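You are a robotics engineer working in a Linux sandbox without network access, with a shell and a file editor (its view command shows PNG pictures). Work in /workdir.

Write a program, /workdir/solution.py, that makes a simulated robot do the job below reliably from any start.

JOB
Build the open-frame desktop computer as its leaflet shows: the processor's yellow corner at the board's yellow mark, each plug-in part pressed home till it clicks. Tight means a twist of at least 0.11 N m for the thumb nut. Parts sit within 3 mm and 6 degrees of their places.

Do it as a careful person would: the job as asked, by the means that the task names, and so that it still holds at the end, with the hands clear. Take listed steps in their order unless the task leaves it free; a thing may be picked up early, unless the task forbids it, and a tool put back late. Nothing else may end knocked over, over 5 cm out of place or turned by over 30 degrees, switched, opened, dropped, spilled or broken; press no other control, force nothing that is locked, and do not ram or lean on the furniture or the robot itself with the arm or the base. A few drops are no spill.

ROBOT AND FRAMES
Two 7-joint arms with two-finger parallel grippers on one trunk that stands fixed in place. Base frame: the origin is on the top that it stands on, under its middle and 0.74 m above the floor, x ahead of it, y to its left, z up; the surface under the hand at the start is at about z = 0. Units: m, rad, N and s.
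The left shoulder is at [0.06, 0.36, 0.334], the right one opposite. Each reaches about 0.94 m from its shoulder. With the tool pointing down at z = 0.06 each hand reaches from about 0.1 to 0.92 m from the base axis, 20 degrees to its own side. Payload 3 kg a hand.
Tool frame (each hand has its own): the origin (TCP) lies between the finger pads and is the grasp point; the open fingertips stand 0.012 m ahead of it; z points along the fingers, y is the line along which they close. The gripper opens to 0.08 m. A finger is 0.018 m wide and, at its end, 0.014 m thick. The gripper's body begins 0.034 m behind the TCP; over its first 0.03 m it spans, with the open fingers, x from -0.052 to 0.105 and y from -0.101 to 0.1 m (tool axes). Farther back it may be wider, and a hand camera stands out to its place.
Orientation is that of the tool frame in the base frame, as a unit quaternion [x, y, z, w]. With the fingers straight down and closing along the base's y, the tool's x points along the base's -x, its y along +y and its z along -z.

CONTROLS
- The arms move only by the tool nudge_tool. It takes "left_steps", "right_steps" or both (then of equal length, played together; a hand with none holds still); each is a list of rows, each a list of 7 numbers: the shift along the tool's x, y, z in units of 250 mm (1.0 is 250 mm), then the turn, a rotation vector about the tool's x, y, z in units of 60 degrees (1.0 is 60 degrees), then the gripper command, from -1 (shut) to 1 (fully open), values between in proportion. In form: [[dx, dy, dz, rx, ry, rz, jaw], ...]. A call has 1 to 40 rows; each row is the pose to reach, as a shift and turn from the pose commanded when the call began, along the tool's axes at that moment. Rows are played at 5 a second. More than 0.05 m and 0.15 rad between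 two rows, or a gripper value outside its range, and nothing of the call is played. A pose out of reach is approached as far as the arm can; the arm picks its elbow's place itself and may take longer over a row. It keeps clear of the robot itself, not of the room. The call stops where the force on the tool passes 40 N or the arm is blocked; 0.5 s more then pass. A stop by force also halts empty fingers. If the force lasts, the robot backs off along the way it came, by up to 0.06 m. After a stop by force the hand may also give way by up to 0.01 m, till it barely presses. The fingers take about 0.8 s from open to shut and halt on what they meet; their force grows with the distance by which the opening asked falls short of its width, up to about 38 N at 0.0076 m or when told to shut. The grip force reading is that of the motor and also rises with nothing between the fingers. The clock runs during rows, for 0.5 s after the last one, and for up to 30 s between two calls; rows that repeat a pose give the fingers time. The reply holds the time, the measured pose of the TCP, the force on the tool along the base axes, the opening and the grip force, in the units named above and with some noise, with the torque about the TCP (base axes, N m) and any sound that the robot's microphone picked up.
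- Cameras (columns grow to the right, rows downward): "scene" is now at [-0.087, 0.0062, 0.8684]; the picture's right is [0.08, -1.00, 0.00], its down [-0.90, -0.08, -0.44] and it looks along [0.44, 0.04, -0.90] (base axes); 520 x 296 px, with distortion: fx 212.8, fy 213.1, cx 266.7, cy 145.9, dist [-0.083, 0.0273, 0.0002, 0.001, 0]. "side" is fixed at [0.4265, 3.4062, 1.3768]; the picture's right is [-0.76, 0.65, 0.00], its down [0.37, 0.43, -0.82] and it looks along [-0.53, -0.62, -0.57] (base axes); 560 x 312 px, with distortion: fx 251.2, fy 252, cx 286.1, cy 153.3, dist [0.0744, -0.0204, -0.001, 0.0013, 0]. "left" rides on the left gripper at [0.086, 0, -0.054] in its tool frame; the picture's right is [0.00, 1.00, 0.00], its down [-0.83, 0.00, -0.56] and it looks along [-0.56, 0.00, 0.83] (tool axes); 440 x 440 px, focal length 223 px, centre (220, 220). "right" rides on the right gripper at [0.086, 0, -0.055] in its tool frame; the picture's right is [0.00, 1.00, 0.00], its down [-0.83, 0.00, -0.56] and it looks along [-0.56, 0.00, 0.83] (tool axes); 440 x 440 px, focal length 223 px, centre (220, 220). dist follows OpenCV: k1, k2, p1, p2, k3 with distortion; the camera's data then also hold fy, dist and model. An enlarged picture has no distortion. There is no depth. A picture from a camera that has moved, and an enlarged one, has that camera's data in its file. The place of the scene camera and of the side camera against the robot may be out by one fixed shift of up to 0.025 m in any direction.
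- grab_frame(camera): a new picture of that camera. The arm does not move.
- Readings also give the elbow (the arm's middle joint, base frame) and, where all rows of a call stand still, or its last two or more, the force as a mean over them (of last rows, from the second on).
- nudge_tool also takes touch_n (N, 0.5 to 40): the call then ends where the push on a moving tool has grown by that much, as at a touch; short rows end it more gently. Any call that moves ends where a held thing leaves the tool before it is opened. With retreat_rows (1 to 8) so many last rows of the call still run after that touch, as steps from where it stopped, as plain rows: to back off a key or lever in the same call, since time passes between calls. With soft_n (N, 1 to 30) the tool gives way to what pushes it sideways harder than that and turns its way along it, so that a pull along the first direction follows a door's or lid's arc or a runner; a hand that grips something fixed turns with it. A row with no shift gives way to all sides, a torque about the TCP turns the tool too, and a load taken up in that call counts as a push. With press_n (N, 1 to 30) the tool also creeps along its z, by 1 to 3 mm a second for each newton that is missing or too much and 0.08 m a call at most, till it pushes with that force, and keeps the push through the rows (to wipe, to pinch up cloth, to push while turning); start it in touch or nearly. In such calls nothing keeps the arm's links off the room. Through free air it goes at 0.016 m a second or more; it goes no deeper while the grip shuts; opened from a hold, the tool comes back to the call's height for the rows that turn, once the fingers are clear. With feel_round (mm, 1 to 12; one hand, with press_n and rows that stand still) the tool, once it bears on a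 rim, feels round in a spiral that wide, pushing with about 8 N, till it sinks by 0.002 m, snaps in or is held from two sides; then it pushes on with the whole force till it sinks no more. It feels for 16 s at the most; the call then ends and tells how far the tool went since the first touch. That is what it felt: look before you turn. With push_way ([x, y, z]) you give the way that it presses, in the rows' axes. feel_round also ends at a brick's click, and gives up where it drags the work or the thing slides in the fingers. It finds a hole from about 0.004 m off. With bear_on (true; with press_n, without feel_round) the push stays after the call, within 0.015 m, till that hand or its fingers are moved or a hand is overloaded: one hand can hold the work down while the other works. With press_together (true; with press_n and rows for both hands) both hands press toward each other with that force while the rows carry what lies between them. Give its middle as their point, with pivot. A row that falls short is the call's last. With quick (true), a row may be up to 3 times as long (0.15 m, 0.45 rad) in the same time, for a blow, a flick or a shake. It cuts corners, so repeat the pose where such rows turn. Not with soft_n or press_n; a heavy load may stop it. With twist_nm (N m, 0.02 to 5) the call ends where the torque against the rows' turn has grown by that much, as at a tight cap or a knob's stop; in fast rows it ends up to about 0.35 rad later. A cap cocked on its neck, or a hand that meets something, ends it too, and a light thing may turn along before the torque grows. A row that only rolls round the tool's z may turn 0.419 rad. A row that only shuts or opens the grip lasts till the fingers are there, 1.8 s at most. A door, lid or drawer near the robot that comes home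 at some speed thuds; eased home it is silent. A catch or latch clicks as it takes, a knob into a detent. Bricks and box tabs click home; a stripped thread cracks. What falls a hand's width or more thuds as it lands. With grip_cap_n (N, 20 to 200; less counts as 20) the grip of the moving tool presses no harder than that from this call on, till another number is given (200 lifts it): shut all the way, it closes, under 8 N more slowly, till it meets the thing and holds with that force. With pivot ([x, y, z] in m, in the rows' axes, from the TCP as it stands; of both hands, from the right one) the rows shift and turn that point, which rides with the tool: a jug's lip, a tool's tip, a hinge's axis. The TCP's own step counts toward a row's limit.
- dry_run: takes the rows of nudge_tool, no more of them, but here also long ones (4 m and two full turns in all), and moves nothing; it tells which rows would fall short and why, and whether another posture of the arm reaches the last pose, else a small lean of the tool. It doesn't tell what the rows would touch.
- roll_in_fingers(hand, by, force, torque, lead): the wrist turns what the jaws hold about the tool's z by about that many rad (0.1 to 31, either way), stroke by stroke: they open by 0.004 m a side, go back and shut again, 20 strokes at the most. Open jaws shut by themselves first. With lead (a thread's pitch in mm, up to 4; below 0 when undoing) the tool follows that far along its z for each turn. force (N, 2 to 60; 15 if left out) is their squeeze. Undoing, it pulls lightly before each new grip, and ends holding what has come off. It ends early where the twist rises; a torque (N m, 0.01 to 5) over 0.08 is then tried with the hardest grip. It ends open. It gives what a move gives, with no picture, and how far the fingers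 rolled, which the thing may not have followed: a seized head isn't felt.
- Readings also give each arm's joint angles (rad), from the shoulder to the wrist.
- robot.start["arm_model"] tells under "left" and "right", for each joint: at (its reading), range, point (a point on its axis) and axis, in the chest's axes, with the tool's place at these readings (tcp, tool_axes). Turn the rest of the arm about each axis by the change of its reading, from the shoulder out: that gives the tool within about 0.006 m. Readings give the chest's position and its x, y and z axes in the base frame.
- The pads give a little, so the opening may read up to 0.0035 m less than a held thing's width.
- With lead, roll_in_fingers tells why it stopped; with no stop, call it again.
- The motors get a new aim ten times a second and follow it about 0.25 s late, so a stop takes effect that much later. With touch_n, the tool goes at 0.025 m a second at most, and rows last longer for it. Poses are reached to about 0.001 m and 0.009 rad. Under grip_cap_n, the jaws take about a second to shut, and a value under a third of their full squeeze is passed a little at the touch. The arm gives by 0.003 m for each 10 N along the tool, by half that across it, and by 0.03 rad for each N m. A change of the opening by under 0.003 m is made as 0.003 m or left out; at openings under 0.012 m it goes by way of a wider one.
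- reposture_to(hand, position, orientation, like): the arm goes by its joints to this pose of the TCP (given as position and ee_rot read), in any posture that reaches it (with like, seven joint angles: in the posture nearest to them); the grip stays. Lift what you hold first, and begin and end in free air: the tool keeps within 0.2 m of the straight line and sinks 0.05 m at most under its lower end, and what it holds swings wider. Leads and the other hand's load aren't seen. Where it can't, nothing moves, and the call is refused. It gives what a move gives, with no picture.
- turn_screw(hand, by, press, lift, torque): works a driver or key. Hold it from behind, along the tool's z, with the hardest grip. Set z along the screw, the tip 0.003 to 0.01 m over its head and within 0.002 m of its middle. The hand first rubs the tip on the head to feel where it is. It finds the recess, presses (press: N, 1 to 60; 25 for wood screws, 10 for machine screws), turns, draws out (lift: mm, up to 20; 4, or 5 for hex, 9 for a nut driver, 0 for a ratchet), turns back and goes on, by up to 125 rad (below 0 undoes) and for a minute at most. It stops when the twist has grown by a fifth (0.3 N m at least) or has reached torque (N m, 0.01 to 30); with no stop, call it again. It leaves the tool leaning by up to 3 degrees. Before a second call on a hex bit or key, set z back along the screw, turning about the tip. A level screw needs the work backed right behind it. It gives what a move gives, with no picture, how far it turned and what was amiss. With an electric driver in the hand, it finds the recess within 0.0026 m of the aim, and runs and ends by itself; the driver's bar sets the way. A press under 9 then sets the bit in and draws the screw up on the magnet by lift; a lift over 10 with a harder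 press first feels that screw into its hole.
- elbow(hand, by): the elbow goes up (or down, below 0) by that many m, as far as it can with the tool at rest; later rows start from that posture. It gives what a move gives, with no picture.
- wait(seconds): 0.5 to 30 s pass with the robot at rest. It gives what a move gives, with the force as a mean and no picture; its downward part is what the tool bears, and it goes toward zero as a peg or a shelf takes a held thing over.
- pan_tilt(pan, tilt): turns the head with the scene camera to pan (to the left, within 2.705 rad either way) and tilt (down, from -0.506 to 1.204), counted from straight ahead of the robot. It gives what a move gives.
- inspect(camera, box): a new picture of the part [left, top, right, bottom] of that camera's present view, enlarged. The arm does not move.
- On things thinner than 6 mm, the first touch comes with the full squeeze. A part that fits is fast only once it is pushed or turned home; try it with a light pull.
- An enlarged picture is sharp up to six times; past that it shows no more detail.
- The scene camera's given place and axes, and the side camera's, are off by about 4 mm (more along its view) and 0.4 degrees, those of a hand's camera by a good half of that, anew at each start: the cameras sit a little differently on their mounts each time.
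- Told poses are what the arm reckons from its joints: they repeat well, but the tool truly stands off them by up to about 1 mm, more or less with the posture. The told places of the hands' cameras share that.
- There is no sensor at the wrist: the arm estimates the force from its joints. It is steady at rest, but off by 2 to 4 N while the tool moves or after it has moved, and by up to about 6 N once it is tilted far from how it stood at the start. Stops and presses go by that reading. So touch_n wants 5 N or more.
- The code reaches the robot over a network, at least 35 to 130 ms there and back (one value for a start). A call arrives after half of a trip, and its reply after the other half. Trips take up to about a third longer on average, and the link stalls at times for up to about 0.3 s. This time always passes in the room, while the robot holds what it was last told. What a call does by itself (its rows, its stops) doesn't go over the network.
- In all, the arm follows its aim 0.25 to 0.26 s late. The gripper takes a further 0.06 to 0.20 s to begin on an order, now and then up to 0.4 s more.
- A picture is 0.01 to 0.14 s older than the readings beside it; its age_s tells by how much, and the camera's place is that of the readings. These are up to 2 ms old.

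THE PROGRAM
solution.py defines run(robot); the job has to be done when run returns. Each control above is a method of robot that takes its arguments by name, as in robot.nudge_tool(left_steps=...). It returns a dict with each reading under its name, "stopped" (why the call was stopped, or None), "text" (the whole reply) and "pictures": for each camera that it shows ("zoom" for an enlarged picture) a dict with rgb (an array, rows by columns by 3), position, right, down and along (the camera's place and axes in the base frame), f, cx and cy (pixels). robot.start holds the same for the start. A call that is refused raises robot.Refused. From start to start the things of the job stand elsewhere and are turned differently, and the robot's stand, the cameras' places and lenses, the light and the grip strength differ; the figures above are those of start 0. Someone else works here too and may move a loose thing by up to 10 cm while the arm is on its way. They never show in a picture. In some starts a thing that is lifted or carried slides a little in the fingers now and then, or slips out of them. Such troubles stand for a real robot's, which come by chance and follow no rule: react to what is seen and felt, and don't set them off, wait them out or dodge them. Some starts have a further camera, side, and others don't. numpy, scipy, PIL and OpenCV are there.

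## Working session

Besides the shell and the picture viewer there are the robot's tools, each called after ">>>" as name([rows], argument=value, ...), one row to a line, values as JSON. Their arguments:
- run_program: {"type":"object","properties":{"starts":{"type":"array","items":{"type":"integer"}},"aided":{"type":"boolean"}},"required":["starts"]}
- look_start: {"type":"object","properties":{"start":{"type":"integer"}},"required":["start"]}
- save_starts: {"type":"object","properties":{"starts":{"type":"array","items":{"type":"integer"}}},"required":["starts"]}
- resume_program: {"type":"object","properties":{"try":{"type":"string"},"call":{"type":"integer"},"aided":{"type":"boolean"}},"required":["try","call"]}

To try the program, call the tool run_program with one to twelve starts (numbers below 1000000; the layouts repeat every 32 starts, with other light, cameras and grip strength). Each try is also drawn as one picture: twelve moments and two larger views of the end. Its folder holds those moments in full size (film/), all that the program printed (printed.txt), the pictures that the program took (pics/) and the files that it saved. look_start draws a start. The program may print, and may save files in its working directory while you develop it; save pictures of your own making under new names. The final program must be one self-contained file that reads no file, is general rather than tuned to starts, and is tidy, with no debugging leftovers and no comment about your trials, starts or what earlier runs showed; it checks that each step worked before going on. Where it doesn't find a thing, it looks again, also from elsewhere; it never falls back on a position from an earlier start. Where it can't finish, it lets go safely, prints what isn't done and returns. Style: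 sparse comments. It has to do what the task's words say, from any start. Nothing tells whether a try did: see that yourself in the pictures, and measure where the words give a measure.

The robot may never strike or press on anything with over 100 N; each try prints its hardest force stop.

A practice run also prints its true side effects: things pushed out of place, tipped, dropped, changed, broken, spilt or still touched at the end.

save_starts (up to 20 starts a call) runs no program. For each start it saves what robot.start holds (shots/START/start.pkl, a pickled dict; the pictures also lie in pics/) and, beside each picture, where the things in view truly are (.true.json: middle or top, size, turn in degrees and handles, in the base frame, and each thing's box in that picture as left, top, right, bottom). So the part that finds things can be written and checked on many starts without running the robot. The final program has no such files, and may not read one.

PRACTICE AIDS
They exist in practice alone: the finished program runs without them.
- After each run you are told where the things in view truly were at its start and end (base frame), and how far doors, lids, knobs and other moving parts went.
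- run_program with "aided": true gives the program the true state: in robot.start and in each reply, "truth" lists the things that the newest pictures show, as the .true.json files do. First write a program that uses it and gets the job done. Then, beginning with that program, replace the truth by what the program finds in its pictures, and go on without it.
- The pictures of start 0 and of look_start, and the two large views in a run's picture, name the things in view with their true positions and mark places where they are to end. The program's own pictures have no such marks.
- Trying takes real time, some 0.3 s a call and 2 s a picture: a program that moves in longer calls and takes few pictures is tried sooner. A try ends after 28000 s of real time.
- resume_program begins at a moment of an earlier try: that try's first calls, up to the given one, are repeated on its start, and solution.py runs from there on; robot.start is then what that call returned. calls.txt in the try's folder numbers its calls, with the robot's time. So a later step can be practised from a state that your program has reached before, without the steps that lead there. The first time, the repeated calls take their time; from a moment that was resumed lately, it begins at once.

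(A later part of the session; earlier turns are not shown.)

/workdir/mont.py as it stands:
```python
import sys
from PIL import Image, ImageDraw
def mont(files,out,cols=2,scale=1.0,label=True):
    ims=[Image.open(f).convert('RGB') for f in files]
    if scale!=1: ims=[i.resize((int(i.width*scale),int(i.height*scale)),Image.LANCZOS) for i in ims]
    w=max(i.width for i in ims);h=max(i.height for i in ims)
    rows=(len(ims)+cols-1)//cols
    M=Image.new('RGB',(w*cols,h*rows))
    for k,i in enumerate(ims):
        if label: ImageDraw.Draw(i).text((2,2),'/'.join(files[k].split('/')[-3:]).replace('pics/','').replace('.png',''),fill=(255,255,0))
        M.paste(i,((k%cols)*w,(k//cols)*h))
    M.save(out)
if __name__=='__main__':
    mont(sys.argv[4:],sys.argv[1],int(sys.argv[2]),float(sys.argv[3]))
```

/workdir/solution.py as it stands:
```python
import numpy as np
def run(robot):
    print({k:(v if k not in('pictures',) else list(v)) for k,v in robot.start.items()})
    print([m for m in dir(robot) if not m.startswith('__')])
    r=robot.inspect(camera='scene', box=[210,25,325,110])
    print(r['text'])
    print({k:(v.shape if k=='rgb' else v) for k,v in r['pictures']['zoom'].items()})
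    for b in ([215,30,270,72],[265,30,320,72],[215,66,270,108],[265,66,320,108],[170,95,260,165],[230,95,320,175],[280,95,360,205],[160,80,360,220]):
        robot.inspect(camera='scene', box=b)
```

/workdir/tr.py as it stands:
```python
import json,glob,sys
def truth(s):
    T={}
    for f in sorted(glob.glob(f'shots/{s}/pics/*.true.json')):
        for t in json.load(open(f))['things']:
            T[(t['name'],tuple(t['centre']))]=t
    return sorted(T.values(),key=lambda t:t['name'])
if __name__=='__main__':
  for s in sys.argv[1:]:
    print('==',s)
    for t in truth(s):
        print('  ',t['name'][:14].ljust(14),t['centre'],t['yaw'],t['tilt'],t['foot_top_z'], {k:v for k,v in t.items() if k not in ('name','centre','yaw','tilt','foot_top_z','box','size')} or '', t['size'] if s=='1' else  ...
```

View /workdir/v/a.png

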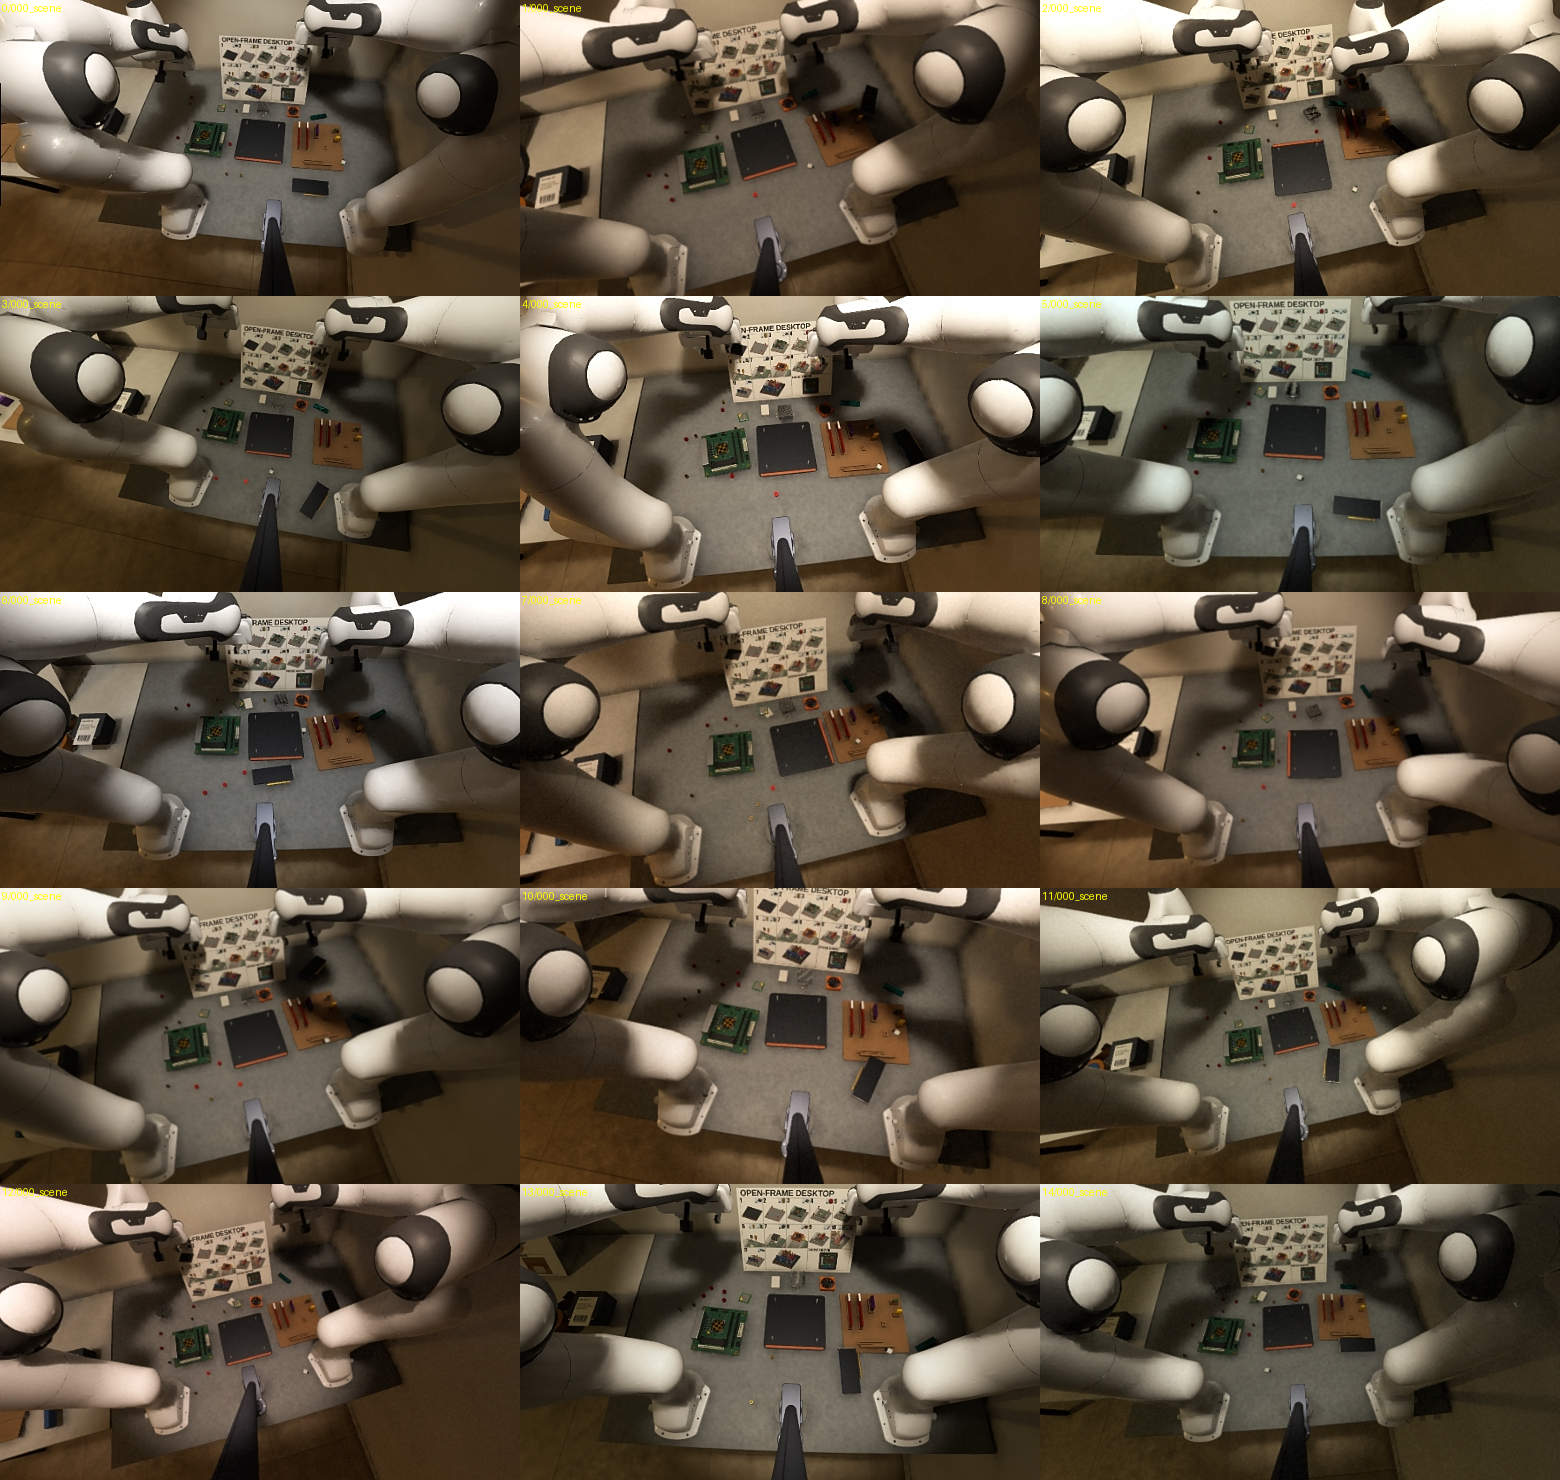

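```bash
cd /workdir; python3 tr.py 5 6 7 8 9 10 11 12 13 14 15 | grep -E "==|graphics|button|open comp|main b|holder|heat|block|drive|leaf" | cut -c1-80
mkdir -p dev; cat > dev/lib0.py <<'E'
import time
import numpy as np
import cv2
from scipy.spatial.transform import Rotation as Rot

def down(yaw=0.0, pitch=0.0, roll=0.0):
    R0=np.array([[-1,0,0],[0,1,0],[0,0,-1.]])
    return Rot.from_euler('z',yaw,degrees=True).as_matrix()@R0@Rot.from_euler('yx',[pitch,roll],degrees=True).as_matrix()

class Arm:
    def __init__(s,robot,side):
        s.robot=robot; s.side=side; s.jaw=1.0; s.take(robot.start)
    def take(s,r):
        s.r=r
        s.p=np.array(r[s.side+'_position']); s.R=Rot.from_quat(r[s.side+'_ee_rot']).as_matrix()
    def rows(s,p,R,jaw,step=0.04,astep=0.13):
        d=s.R.T@(np.array(p)-s.p); w=Rot.from_matrix(s.R.T@R).as_rotvec()
        n=max(1,int(np.ceil(max(np.linalg.norm(d)/step,np.linalg.norm(w)/astep))))
        return [list(map(float,np.r_[d*k/n/.25,w*k/n/np.radians(60),jaw])) for k in range(1,n+1)]
    def go(s,p,R=None,jaw=None,step=0.04,hold=0,**kw):
        R=s.R if R is None else R
        if jaw is not None: s.jaw=jaw
        rows=s.rows(p,R,s.jaw,step)
        rows+= [rows[-1]]*hold
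        t=time.time()
        r=s.robot.nudge_tool(**{s.side+'_steps':rows},**kw)
        s.take(r)
        print(s.side,'go',np.round(p,4),'err',np.round((s.p-p)*1e3,2),np.round(Rot.from_matrix(s.R@R.T).as_rotvec()*1e3,1),r['stopped'],'F',r[s.side+'_contact_force'],'pics',list(r.get('pictures',{})),'%.1fs'%(time.time()-t))
        return r
    def aim(s,target,dist,yaw=0,tilt=0):
        R=down(yaw,34-tilt)
        c=np.array(target)-dist*(R@np.array([-.56,0,.828]))
        return s.go(c-R@np.array([.086,0,-.054]),R)
    def zoom(s,z,cx=220,cy=220):
        h=220/z
        return s.robot.inspect(camera=s.side,box=[cx-h,cy-h,cx+h,cy+h])
E
cat > dev/e1.py <<'E'
def run(robot):
    L=Arm(robot,'left'); R=Arm(robot,'right')
    r=L.go([.40,.33,.25],down()); print(r['text'])
    r=L.go([.40,.33,.25],down())
    r=L.aim([.346,.33,.025],.25); print(r['text'])
    L.zoom(2.4)
    for cx in (220-45,220+45):
        for cy in (220-45,220+45):
            L.zoom(4.4,cx,cy)
    for yaw in (0,90,-90):
        L.aim([.346,.33,.025],.28,yaw,34)
        L.zoom(2.4)
    L.go([.40,.40,.3],down())
    r=R.go([.45,-.1,.3],down())
    r=R.go([.5,.09,.25],down(0,-35))
    robot.grab_frame(camera='right')
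    r=robot.inspect(camera='scene',box=[200,40,360,130])
    print(r['text'])
E
cat dev/lib0.py dev/e1.py > solution.py
```

```text
== 5
   drive module   [0.622, -0.239, 0.007] -112.0 0 [0.0, 0.013]  
   graphics card  [0.079, -0.17, 0.01] 82.0 90 [0.0, 0.019]  
   main board     [0.325, 0.314, 0.036] -93.0 0 [0.02, 0.053]  
   open computer  [0.362, 0.026, 0.019] -94.0 0 [0.0, 0.038]  
   power button m [0.183, 0.01, 0.008] -115.0 90 [0.0, 0.016]  
== 6
   drive module   [0.452, -0.493, 0.007] -63.0 0 [0.0, 0.013]  
   graphics card  [0.192, -0.032, 0.01] 96.0 90 [0.0, 0.019]  
   main board     [0.364, 0.181, 0.036] -92.0 0 [0.02, 0.053]  
   open computer  [0.362, -0.045, 0.019] -89.0 0 [0.0, 0.038]  
   power button m [0.377, -0.163, 0.008] 88.0 90 [0.0, 0.016]  
== 7
   drive module   [0.544, -0.423, 0.007] -173.0 0 [0.0, 0.013]  
   graphics card  [0.394, -0.575, 0.01] -162.0 90 [0.0, 0.019]  
   heat sink      [0.476, -0.124, 0.02] -82.0 0 [0.0, 0.04]  
   main board     [0.318, 0.131, 0.036] -95.0 0 [0.02, 0.053]  
   open computer  [0.297, -0.141, 0.019] 1.0 0 [0.0, 0.038]  
   power button m [0.264, -0.365, 0.016] -52.0 90 [0.008, 0.024]  
== 8
   drive module   [0.593, -0.336, 0.007] 18.0 0 [0.0, 0.013]  
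   graphics card  [0.267, -0.484, 0.01] 3.0 90 [0.0, 0.019]  
   heat sink      [0.489, -0.074, 0.02] -72.0 0 [0.0, 0.04]  
   main board     [0.333, 0.187, 0.036] -92.0 0 [0.02, 0.053]  
   open computer  [0.295, -0.054, 0.019] 176.0 0 [0.0, 0.038]  
   power button m [0.538, -0.427, 0.008] -62.0 90 [0.0, 0.016]  
== 9
   drive module   [0.309, -0.517, 0.007] 50.0 0 [0.0, 0.013]  
   graphics card  [0.615, -0.408, 0.01] 126.0 90 [0.0, 0.019]  
   heat sink      [0.534, -0.078, 0.02] -89.0 0 [0.0, 0.04]  
   main board     [0.353, 0.198, 0.036] -90.0 0 [0.02, 0.053]  
   open computer  [0.332, -0.067, 0.019] -88.0 0 [0.0, 0.038]  
   power button m [0.244, -0.332, 0.016] 156.0 90 [0.008, 0.024]  
== 10
   graphics card  [0.164, -0.213, 0.014] -21.0 91 [0.0, 0.028]  
   main board     [0.283, 0.271, 0.036] -95.0 0 [0.02, 0.053]  
   open computer  [0.349, 0.043, 0.019] -86.0 0 [0.0, 0.038]  
== 11
   card holder    [0.361, -0.33, 0.01] -90.0 0 [0.0, 0.02]  
   drive module   [0.569, -0.32, 0.007] 54.0 0 [0.0, 0.013]  
   graphics card  [0.151, -0.194, 0.01] -18.0 90 [0.0, 0.019]  
   heat sink      [0.541, -0.065, 0.02] -90.0 0 [0.0, 0.04]  
   main board     [0.326, 0.176, 0.036] -92.0 0 [0.02, 0.053]  
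   open computer  [0.364, -0.055, 0.019] -88.0 0 [0.0, 0.038]  
== 12
   card holder    [0.255, -0.274, 0.01] -90.0 0 [0.0, 0.02]  
   computer leafl [0.583, -0.01, 0.133] -90.0 0 [0.0, 0.265]  
   drive module   [0.499, -0.291, 0.007] -150.0 0 [0.0, 0.013]  
   graphics card  [0.287, -0.47, 0.01] 0.0 90 [0.0, 0.019]  
   heat sink      [0.459, 0.341, 0.02] -121.0 0 [0.0, 0.04]  
   main board     [0.25, 0.226, 0.036] -91.0 0 [0.02, 0.053]  
   open computer  [0.226, -0.012, 0.019] -89.0 0 [0.0, 0.038]  
== 13
   drive module   [0.244, -0.472, 0.007] -61.0 0 [0.0, 0.013]  
   graphics card  [0.14, -0.193, 0.014] -176.0 90 [0.0, 0.028]  
   main board     [0.273, 0.257, 0.036] -96.0 0 [0.02, 0.053]  
   open computer  [0.319, -0.009, 0.019] -91.0 0 [0.0, 0.038]  
   power button m [0.211, -0.329, 0.016] 158.0 90 [0.008, 0.024]  
== 14
   drive module   [0.547, -0.274, 0.007] 81.0 0 [0.0, 0.013]  
   graphics card  [0.242, -0.26, 0.014] -94.0 98 [-0.001, 0.029]  
   heat sink      [0.594, 0.359, 0.02] 30.0 0 [0.0, 0.04]  
   main board     [0.324, 0.317, 0.036] -100.0 0 [0.02, 0.053]  
   open computer  [0.353, 0.032, 0.019] -89.0 0 [0.0, 0.038]  
   power button m [0.158, 0.117, 0.008] 72.0 90 [0.0, 0.016]  
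== 15
   drive module   [0.544, -0.341, 0.007] -112.0 0 [0.0, 0.013]  
   graphics card  [0.154, -0.216, 0.014] -45.0 92 [0.0, 0.029]  
   heat sink      [0.51, -0.023, 0.02] -100.0 0 [0.0, 0.04]  
   main board     [0.336, 0.275, 0.036] -88.0 0 [0.02, 0.053]  
   open computer  [0.309, 0.036, 0.019] 174.0 0 [0.0, 0.038]  
   power button m [0.107, -0.071, 0.008] -162.0 90 [0.0, 0.016]  
```

>>> run_program(starts=[0])

```text
start 0: the program ran to its end; ended at 20 s after 19 calls; force stops 0; side effects: none; picture: runs/003_start0/film.png
truly, at the start (base frame, m): open computer frame middle [0.363, 0.08, 0.019], turned -91.0 degrees; main board middle [0.346, 0.33, 0.036], turned -92.0 degrees; brass spacer middle [0.515, 0.217, 0.007], turned 65.0 degrees; brass spacer middle [0.544, 0.466, 0.007], turned 140.0 degrees; processor middle [0.53, 0.299, 0.002], turned 92.0 degrees; thumb nut middle [0.395, 0.43, 0.005], turned 117.0 degrees; thumb nut middle [0.587, 0.47, 0.005], turned 130.0 degrees; memory module middle [0.396, -0.092, 0.026], turned -90.0 degrees; memory module middle [0.396, -0.13, 0.026], turned -90.0 degrees; graphics card middle [0.158, -0.147, 0.01], turned 89.0 degrees; power module middle [0.421, -0.175, 0.029], turned -90.0 degrees; power button module middle [0.282, -0.291, 0.016], turned -79.0 degrees; drive module middle [0.516, -0.189, 0.007], turned -74.0 degrees; heat sink middle [0.541, 0.085, 0.02], turned -90.0 degrees; cooling fan middle [0.534, -0.063, 0.007], turned -91.0 degrees; computer leaflet middle [0.683, 0.09, 0.133], turned -90.0 degrees
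truly, at the end (base frame, m): open computer frame middle [0.363, 0.08, 0.019], turned -91.0 degrees; main board middle [0.346, 0.33, 0.036], turned -92.0 degrees; brass spacer middle [0.515, 0.217, 0.007], turned 65.0 degrees; brass spacer middle [0.544, 0.466, 0.007], turned 140.0 degrees; processor middle [0.53, 0.299, 0.002], turned 92.0 degrees; thumb nut middle [0.395, 0.43, 0.005], turned 117.0 degrees; thumb nut middle [0.587, 0.47, 0.005], turned 130.0 degrees; memory module middle [0.396, -0.092, 0.026], turned -90.0 degrees; memory module middle [0.396, -0.13, 0.026], turned -90.0 degrees; graphics card middle [0.158, -0.147, 0.01], turned 89.0 degrees; wireless card middle [0.434, -0.265, 0.025], turned -90.0 degrees; power module middle [0.421, -0.175, 0.029], turned -90.0 degrees; power button module middle [0.282, -0.291, 0.016], turned -79.0 degrees; drive module middle [0.516, -0.189, 0.007], turned -74.0 degrees; heat sink middle [0.541, 0.085, 0.02], turned -90.0 degrees; cooling fan middle [0.534, -0.063, 0.007], turned -91.0 degrees
: [0.4001, 0.3303, 0.2498]
left_ee_rot: [-0.001, 1.0, 0.0, 0.003]
left_contact_force: [1.0, 0.3, 0.8]
left_moment: [0.01, 0.0, 0.05]
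left_grip_width: 0.0799
left_finger_force: 0.0
left_joint angles: [-0.045, -0.541, 0.143, 2.827, 0.096, 0.848, 0.016]
left_elbow: [-0.032, 0.3441, 0.6469]
right_position: [0.5986, -0.1309, 0.3235]
right_ee_rot: [0.001, 1.0, 0.0, -0.001]
right_contact_force: [-0.2, 0.2, -0.2]
right_moment: [-0.02, -0.04, 0.0]
right_grip_width: 0.0799
right_finger_force: 0.0
right_joint angles: [0.325, 0.12, 0.08, 1.939, -0.009, 1.084, 0.41]
right_elbow: [0.1712, -0.316, 0.638]
left joints allow a turn about the tool's z of: [4.538, -2.793]
chest position: [0.0, 0.0, 0.3341]
chest axes: [[1.0, 0.0001, 0.0], [-0.0001, 1.0, 0.0], [0.0, 0.0, 1.0]]
head pan, tilt: [0.084, 1.117]
left go [0.4  0.33 0.25] err [-0.1 -0.6 -0.5] [-4.  6.  0.] None F [0.8, -0.7, 0.6] pics [] 0.2s
left go [0.3868 0.33   0.182 ] err [0.41 0.9  0.86] [ 3.8 -0.5 -1.2] None F [-1.2, -0.8, -0.9] pics [] 0.4s
t: 3.7
left_position: [0.3872, 0.3309, 0.1829]
left_ee_rot: [0.0, 0.956, 0.002, -0.292]
left_contact_force: [-1.2, -0.8, -0.9]
left_moment: [-0.16, -0.22, 0.11]
left_grip_width: 0.0799
left_finger_force: 0.1
left_joint angles: [-0.073, -0.045, 0.145, 2.517, 0.042, 1.264, 0.044]
left_elbow: [0.128, 0.3531, 0.6529]
right_position: [0.5986, -0.1309, 0.3236]
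right_ee_rot: [0.001, 1.0, 0.0, -0.001]
right_contact_force: [-0.1, -0.8, -0.1]
right_moment: [0.08, 0.0, 0.02]
right_grip_width: 0.0799
right_finger_force: 0.0
right_joint angles: [0.325, 0.12, 0.08, 1.939, -0.01, 1.084, 0.41]
right_elbow: [0.1712, -0.316, 0.638]
left joints allow a turn about the tool's z of: [3.665, -1.92]
chest position: [0.0, 0.0, 0.3341]
chest axes: [[1.0, 0.0, 0.0], [0.0, 1.0, 0.0], [0.0, 0.0, 1.0]]
head pan, tilt: [0.084, 1.117]
left go [0.2752 0.33   0.2028] err [30.2  -0.2  -5.74] [ -2.  162.1  -2. ] None F [1.8, -0.3, 0.5] pics [] 0.5s
left go [0.346  0.2592 0.2028] err [0.5  0.1  0.16] [ 8.5 -0.   2.8] None F [0.2, -0.6, 0.3] pics [] 0.9s
left go [0.346  0.4008 0.2028] err [  0.5  -92.2   -0.74] [   -3.4     6.8 -2053.5] None F [-0.2, -1.0, 0.3] pics [] 0.9s
left go [0.4 0.4 0.3] err [-0.4  0.2  0. ] [-4.  4.  6.] None F [0.4, -0.7, 0.7] pics [] 1.4s
right go [ 0.45 -0.1   0.3 ] err [-0.8 -0.2 -0.2] [ 0. -4. -2.] None F [0.9, 3.4, 0.5] pics [] 0.4s
right go [0.5  0.09 0.25] err [-0.3  0.2 -0.1] [-2.5  7.8  1.3] None F [-1.8, 2.2, -2.0] pics [] 0.7s
3.15 times; it has an f, cx and cy of its own
```

```bash
cd /workdir; ls runs/003_start0/pics/*.png; python3 mont.py v/a.png 2 1.7 runs/003_start0/pics/*_zoom.png; python3 - <<'E'
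import glob,sys
sys.path.insert(0,'.')
from mont import mont
f=sorted(glob.glob('runs/003_start0/pics/*_zoom.png'))
mont(f[1:5],'v/a.png',2,1.7)
mont([f[0]]+f[5:],'v/b.png',2,1.5)
E
```

```text
runs/003_start0/pics/000_left.png
runs/003_start0/pics/000_right.png
runs/003_start0/pics/000_scene.png
runs/003_start0/pics/000_side.png
runs/003_start0/pics/004_zoom.png
runs/003_start0/pics/005_zoom.png
runs/003_start0/pics/006_zoom.png
runs/003_start0/pics/007_zoom.png
runs/003_start0/pics/008_zoom.png
runs/003_start0/pics/011_zoom.png
runs/003_start0/pics/013_zoom.png
runs/003_start0/pics/016_zoom.png
runs/003_start0/pics/021_right.png
runs/003_start0/pics/022_zoom.png
```

View /workdir/v/a.png

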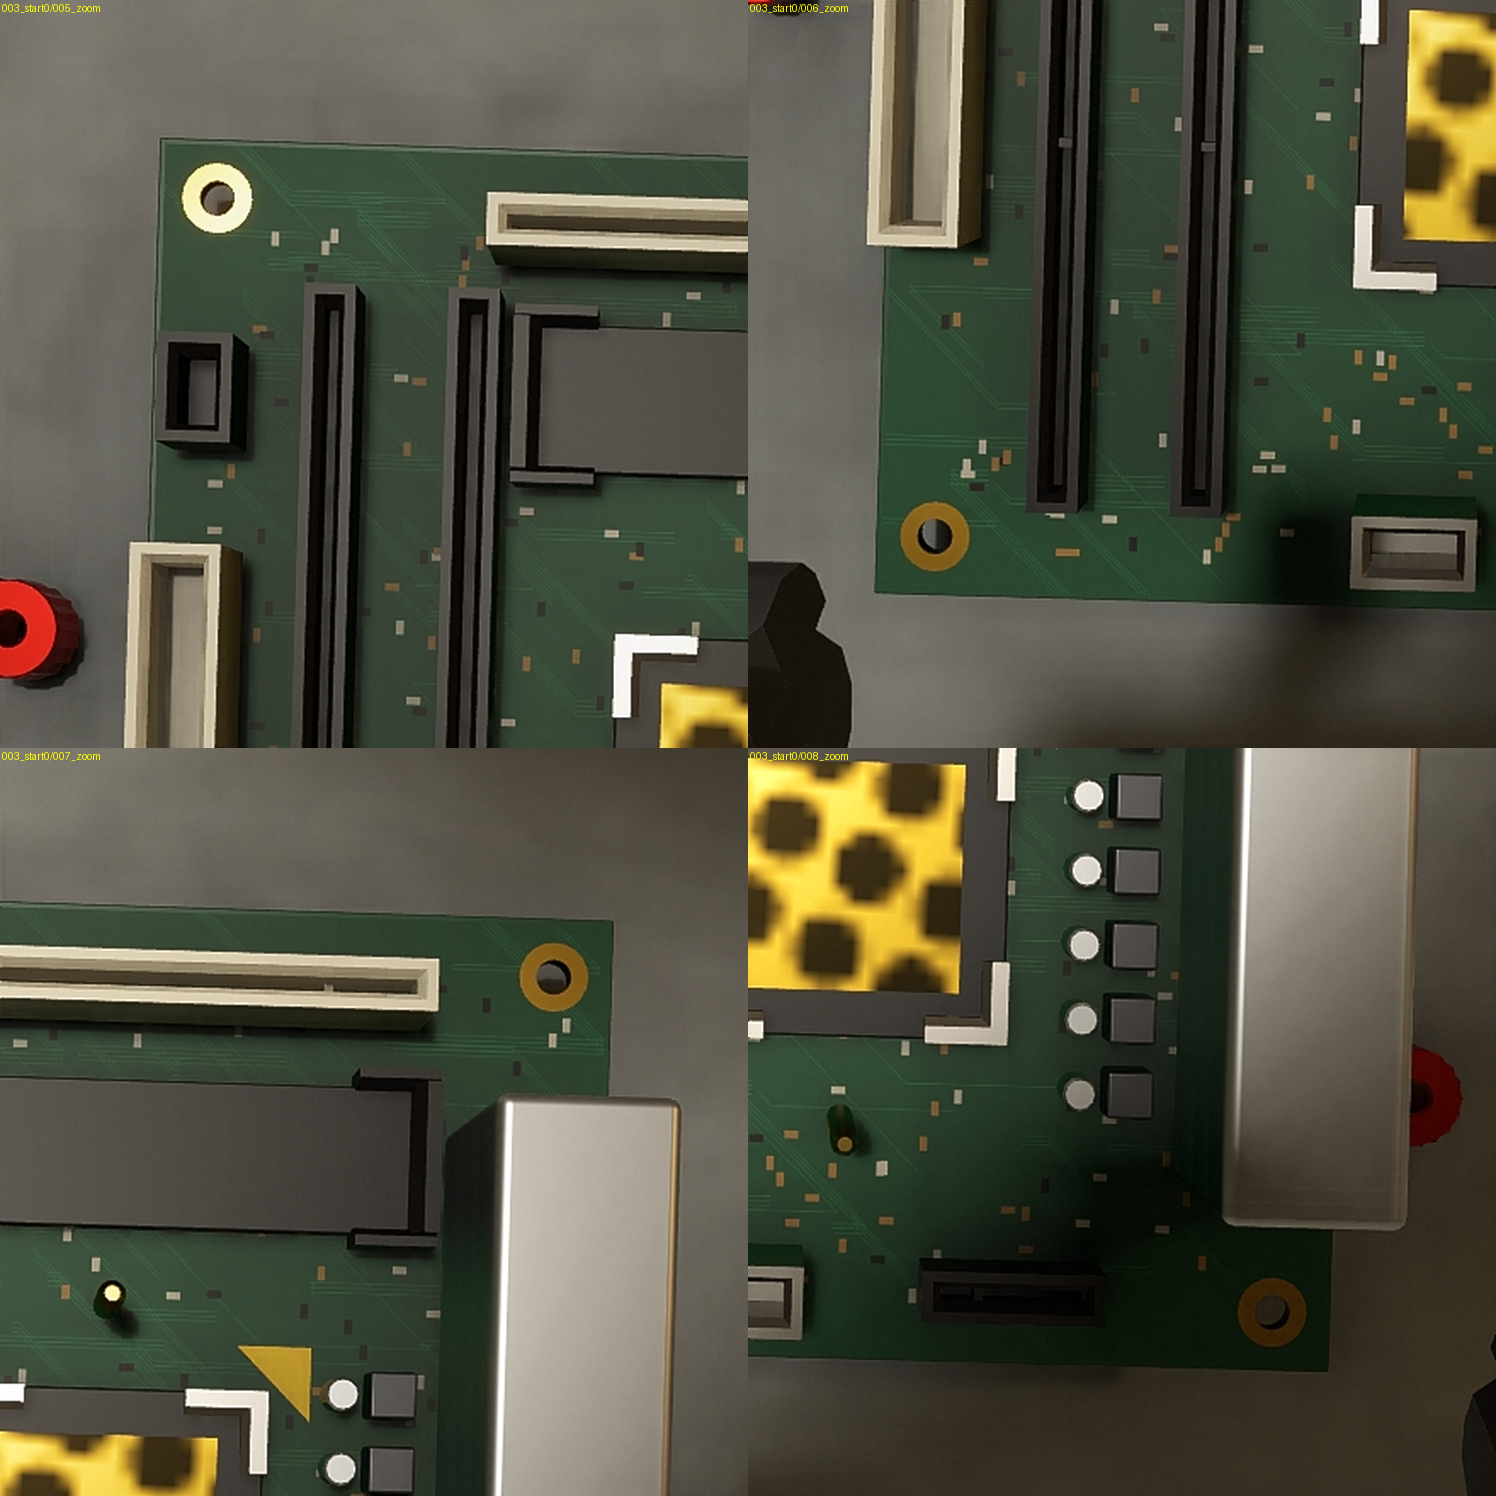

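View /workdir/v/b.png

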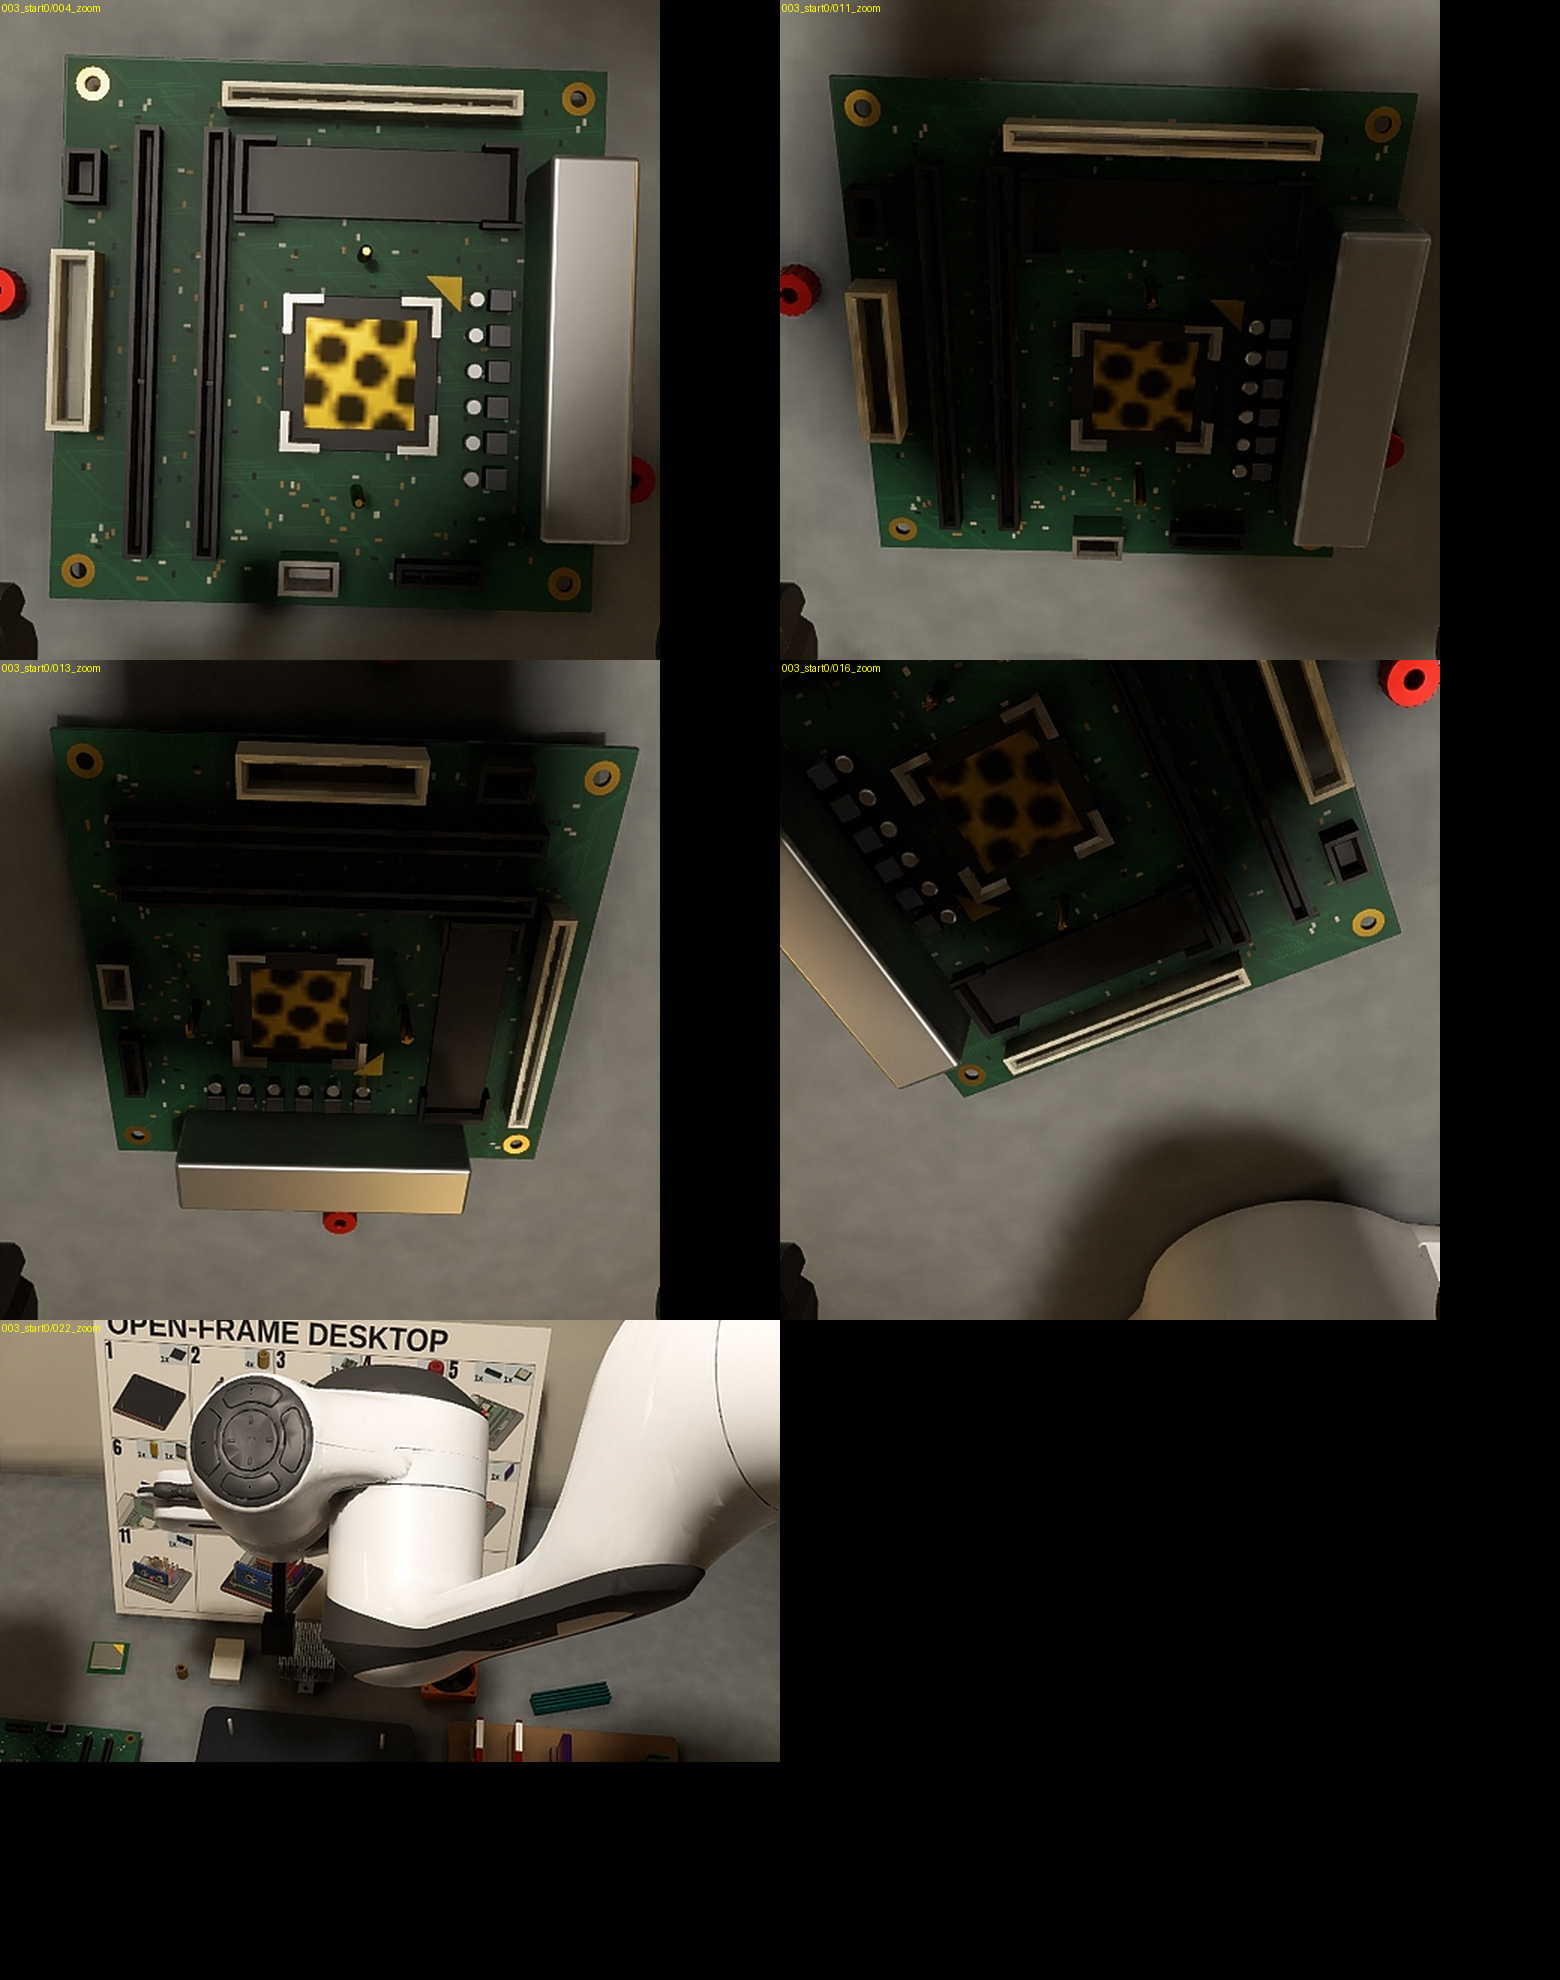

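```bash
cd /workdir; cat > dev/e1.py <<'E'
def run(robot):
    L=Arm(robot,'left'); R=Arm(robot,'right')
    r=R.go([.45,-.1,.3],down())
    r=R.go([.52,.09,.26],down(0,-15))
    r=robot.grab_frame(camera='right')
    c=r['pictures']['right']
    def uv(P):
        d=np.array(P)-c['position']; z=d@c['along']
        return 220+c['f']*d@c['right']/z,220+c['f']*d@c['down']/z
    for P,z in (([.62,.09,.05],3.5),([.62,-.05,.05],5),([.62,.25,.05],4.5),([.665,.25,.125],4.5),([.665,-.07,.125],4.5),([.665,.01,.125],4.5),([.72,-.07,.2],4.5),([.665,.17,.125],4.5)):
        R.zoom(z,*uv(P))
E
cat dev/lib0.py dev/e1.py > solution.py
```

```text
(no output)
```

>>> run_program(starts=[0])

```text
start 0: the program ran to its end; ended at 4 s after 11 calls; force stops 0; side effects: none; picture: runs/004_start0/film.png
truly, at the start (base frame, m): open computer frame middle [0.363, 0.08, 0.019], turned -91.0 degrees; main board middle [0.346, 0.33, 0.036], turned -92.0 degrees; brass spacer middle [0.515, 0.217, 0.007], turned 65.0 degrees; brass spacer middle [0.544, 0.466, 0.007], turned 140.0 degrees; processor middle [0.53, 0.299, 0.002], turned 92.0 degrees; thumb nut middle [0.395, 0.43, 0.005], turned 117.0 degrees; thumb nut middle [0.587, 0.47, 0.005], turned 130.0 degrees; memory module middle [0.396, -0.092, 0.026], turned -90.0 degrees; memory module middle [0.396, -0.13, 0.026], turned -90.0 degrees; graphics card middle [0.158, -0.147, 0.01], turned 89.0 degrees; power module middle [0.421, -0.175, 0.029], turned -90.0 degrees; power button module middle [0.282, -0.291, 0.016], turned -79.0 degrees; drive module middle [0.516, -0.189, 0.007], turned -74.0 degrees; heat sink middle [0.541, 0.085, 0.02], turned -90.0 degrees; cooling fan middle [0.534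, -0.063, 0.007], turned -91.0 degrees; computer leaflet middle [0.683, 0.09, 0.133], turned -90.0 degrees
truly, at the end (base frame, m): open computer frame middle [0.363, 0.08, 0.019], turned -91.0 degrees; main board middle [0.346, 0.33, 0.036], turned -92.0 degrees; brass spacer middle [0.515, 0.217, 0.007], turned 65.0 degrees; brass spacer middle [0.544, 0.466, 0.007], turned 140.0 degrees; processor middle [0.53, 0.299, 0.002], turned 92.0 degrees; thumb nut middle [0.395, 0.43, 0.005], turned 117.0 degrees; thumb nut middle [0.587, 0.47, 0.005], turned 130.0 degrees; memory module middle [0.396, -0.092, 0.026], turned -90.0 degrees; memory module middle [0.396, -0.13, 0.026], turned -90.0 degrees; graphics card middle [0.158, -0.147, 0.01], turned 89.0 degrees; power module middle [0.421, -0.175, 0.029], turned -90.0 degrees; power button module middle [0.282, -0.291, 0.016], turned -79.0 degrees; drive module middle [0.516, -0.189, 0.007], turned -74.0 degrees; heat sink middle [0.541, 0.085, 0.02], turned -90.0 degrees; cooling fan middle [0.534, -0.063, 0.007], turned -91.0 degrees; computer leaflet middle [0.683, 0.09, 0.133], turned -90.0 degrees
right go [ 0.45 -0.1   0.3 ] err [-0.4 -0.4 -0.6] [ 0. -2. -2.] None F [-0.6, 0.4, -0.5] pics [] 0.4s
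right go [0.52 0.09 0.26] err [-0.1  0.5  1. ] [-3.7  1.2 -2.5] None F [-1.4, 1.2, -0.4] pics [] 0.5s
```

```bash
cd /workdir; python3 - <<'E'
import glob,sys
from PIL import Image
sys.path.insert(0,'.')
from mont import mont
d=sorted(glob.glob('runs/*'))[-1]
f=sorted(glob.glob(d+'/pics/*_zoom.png'))
mont(f+[sorted(glob.glob(d+'/pics/*_right.png'))[-1]],'v/a.png',3,1.2,False)
Image.open('v/a.png').rotate(180).save('v/a.png')
E
```

```text
(no output)
```

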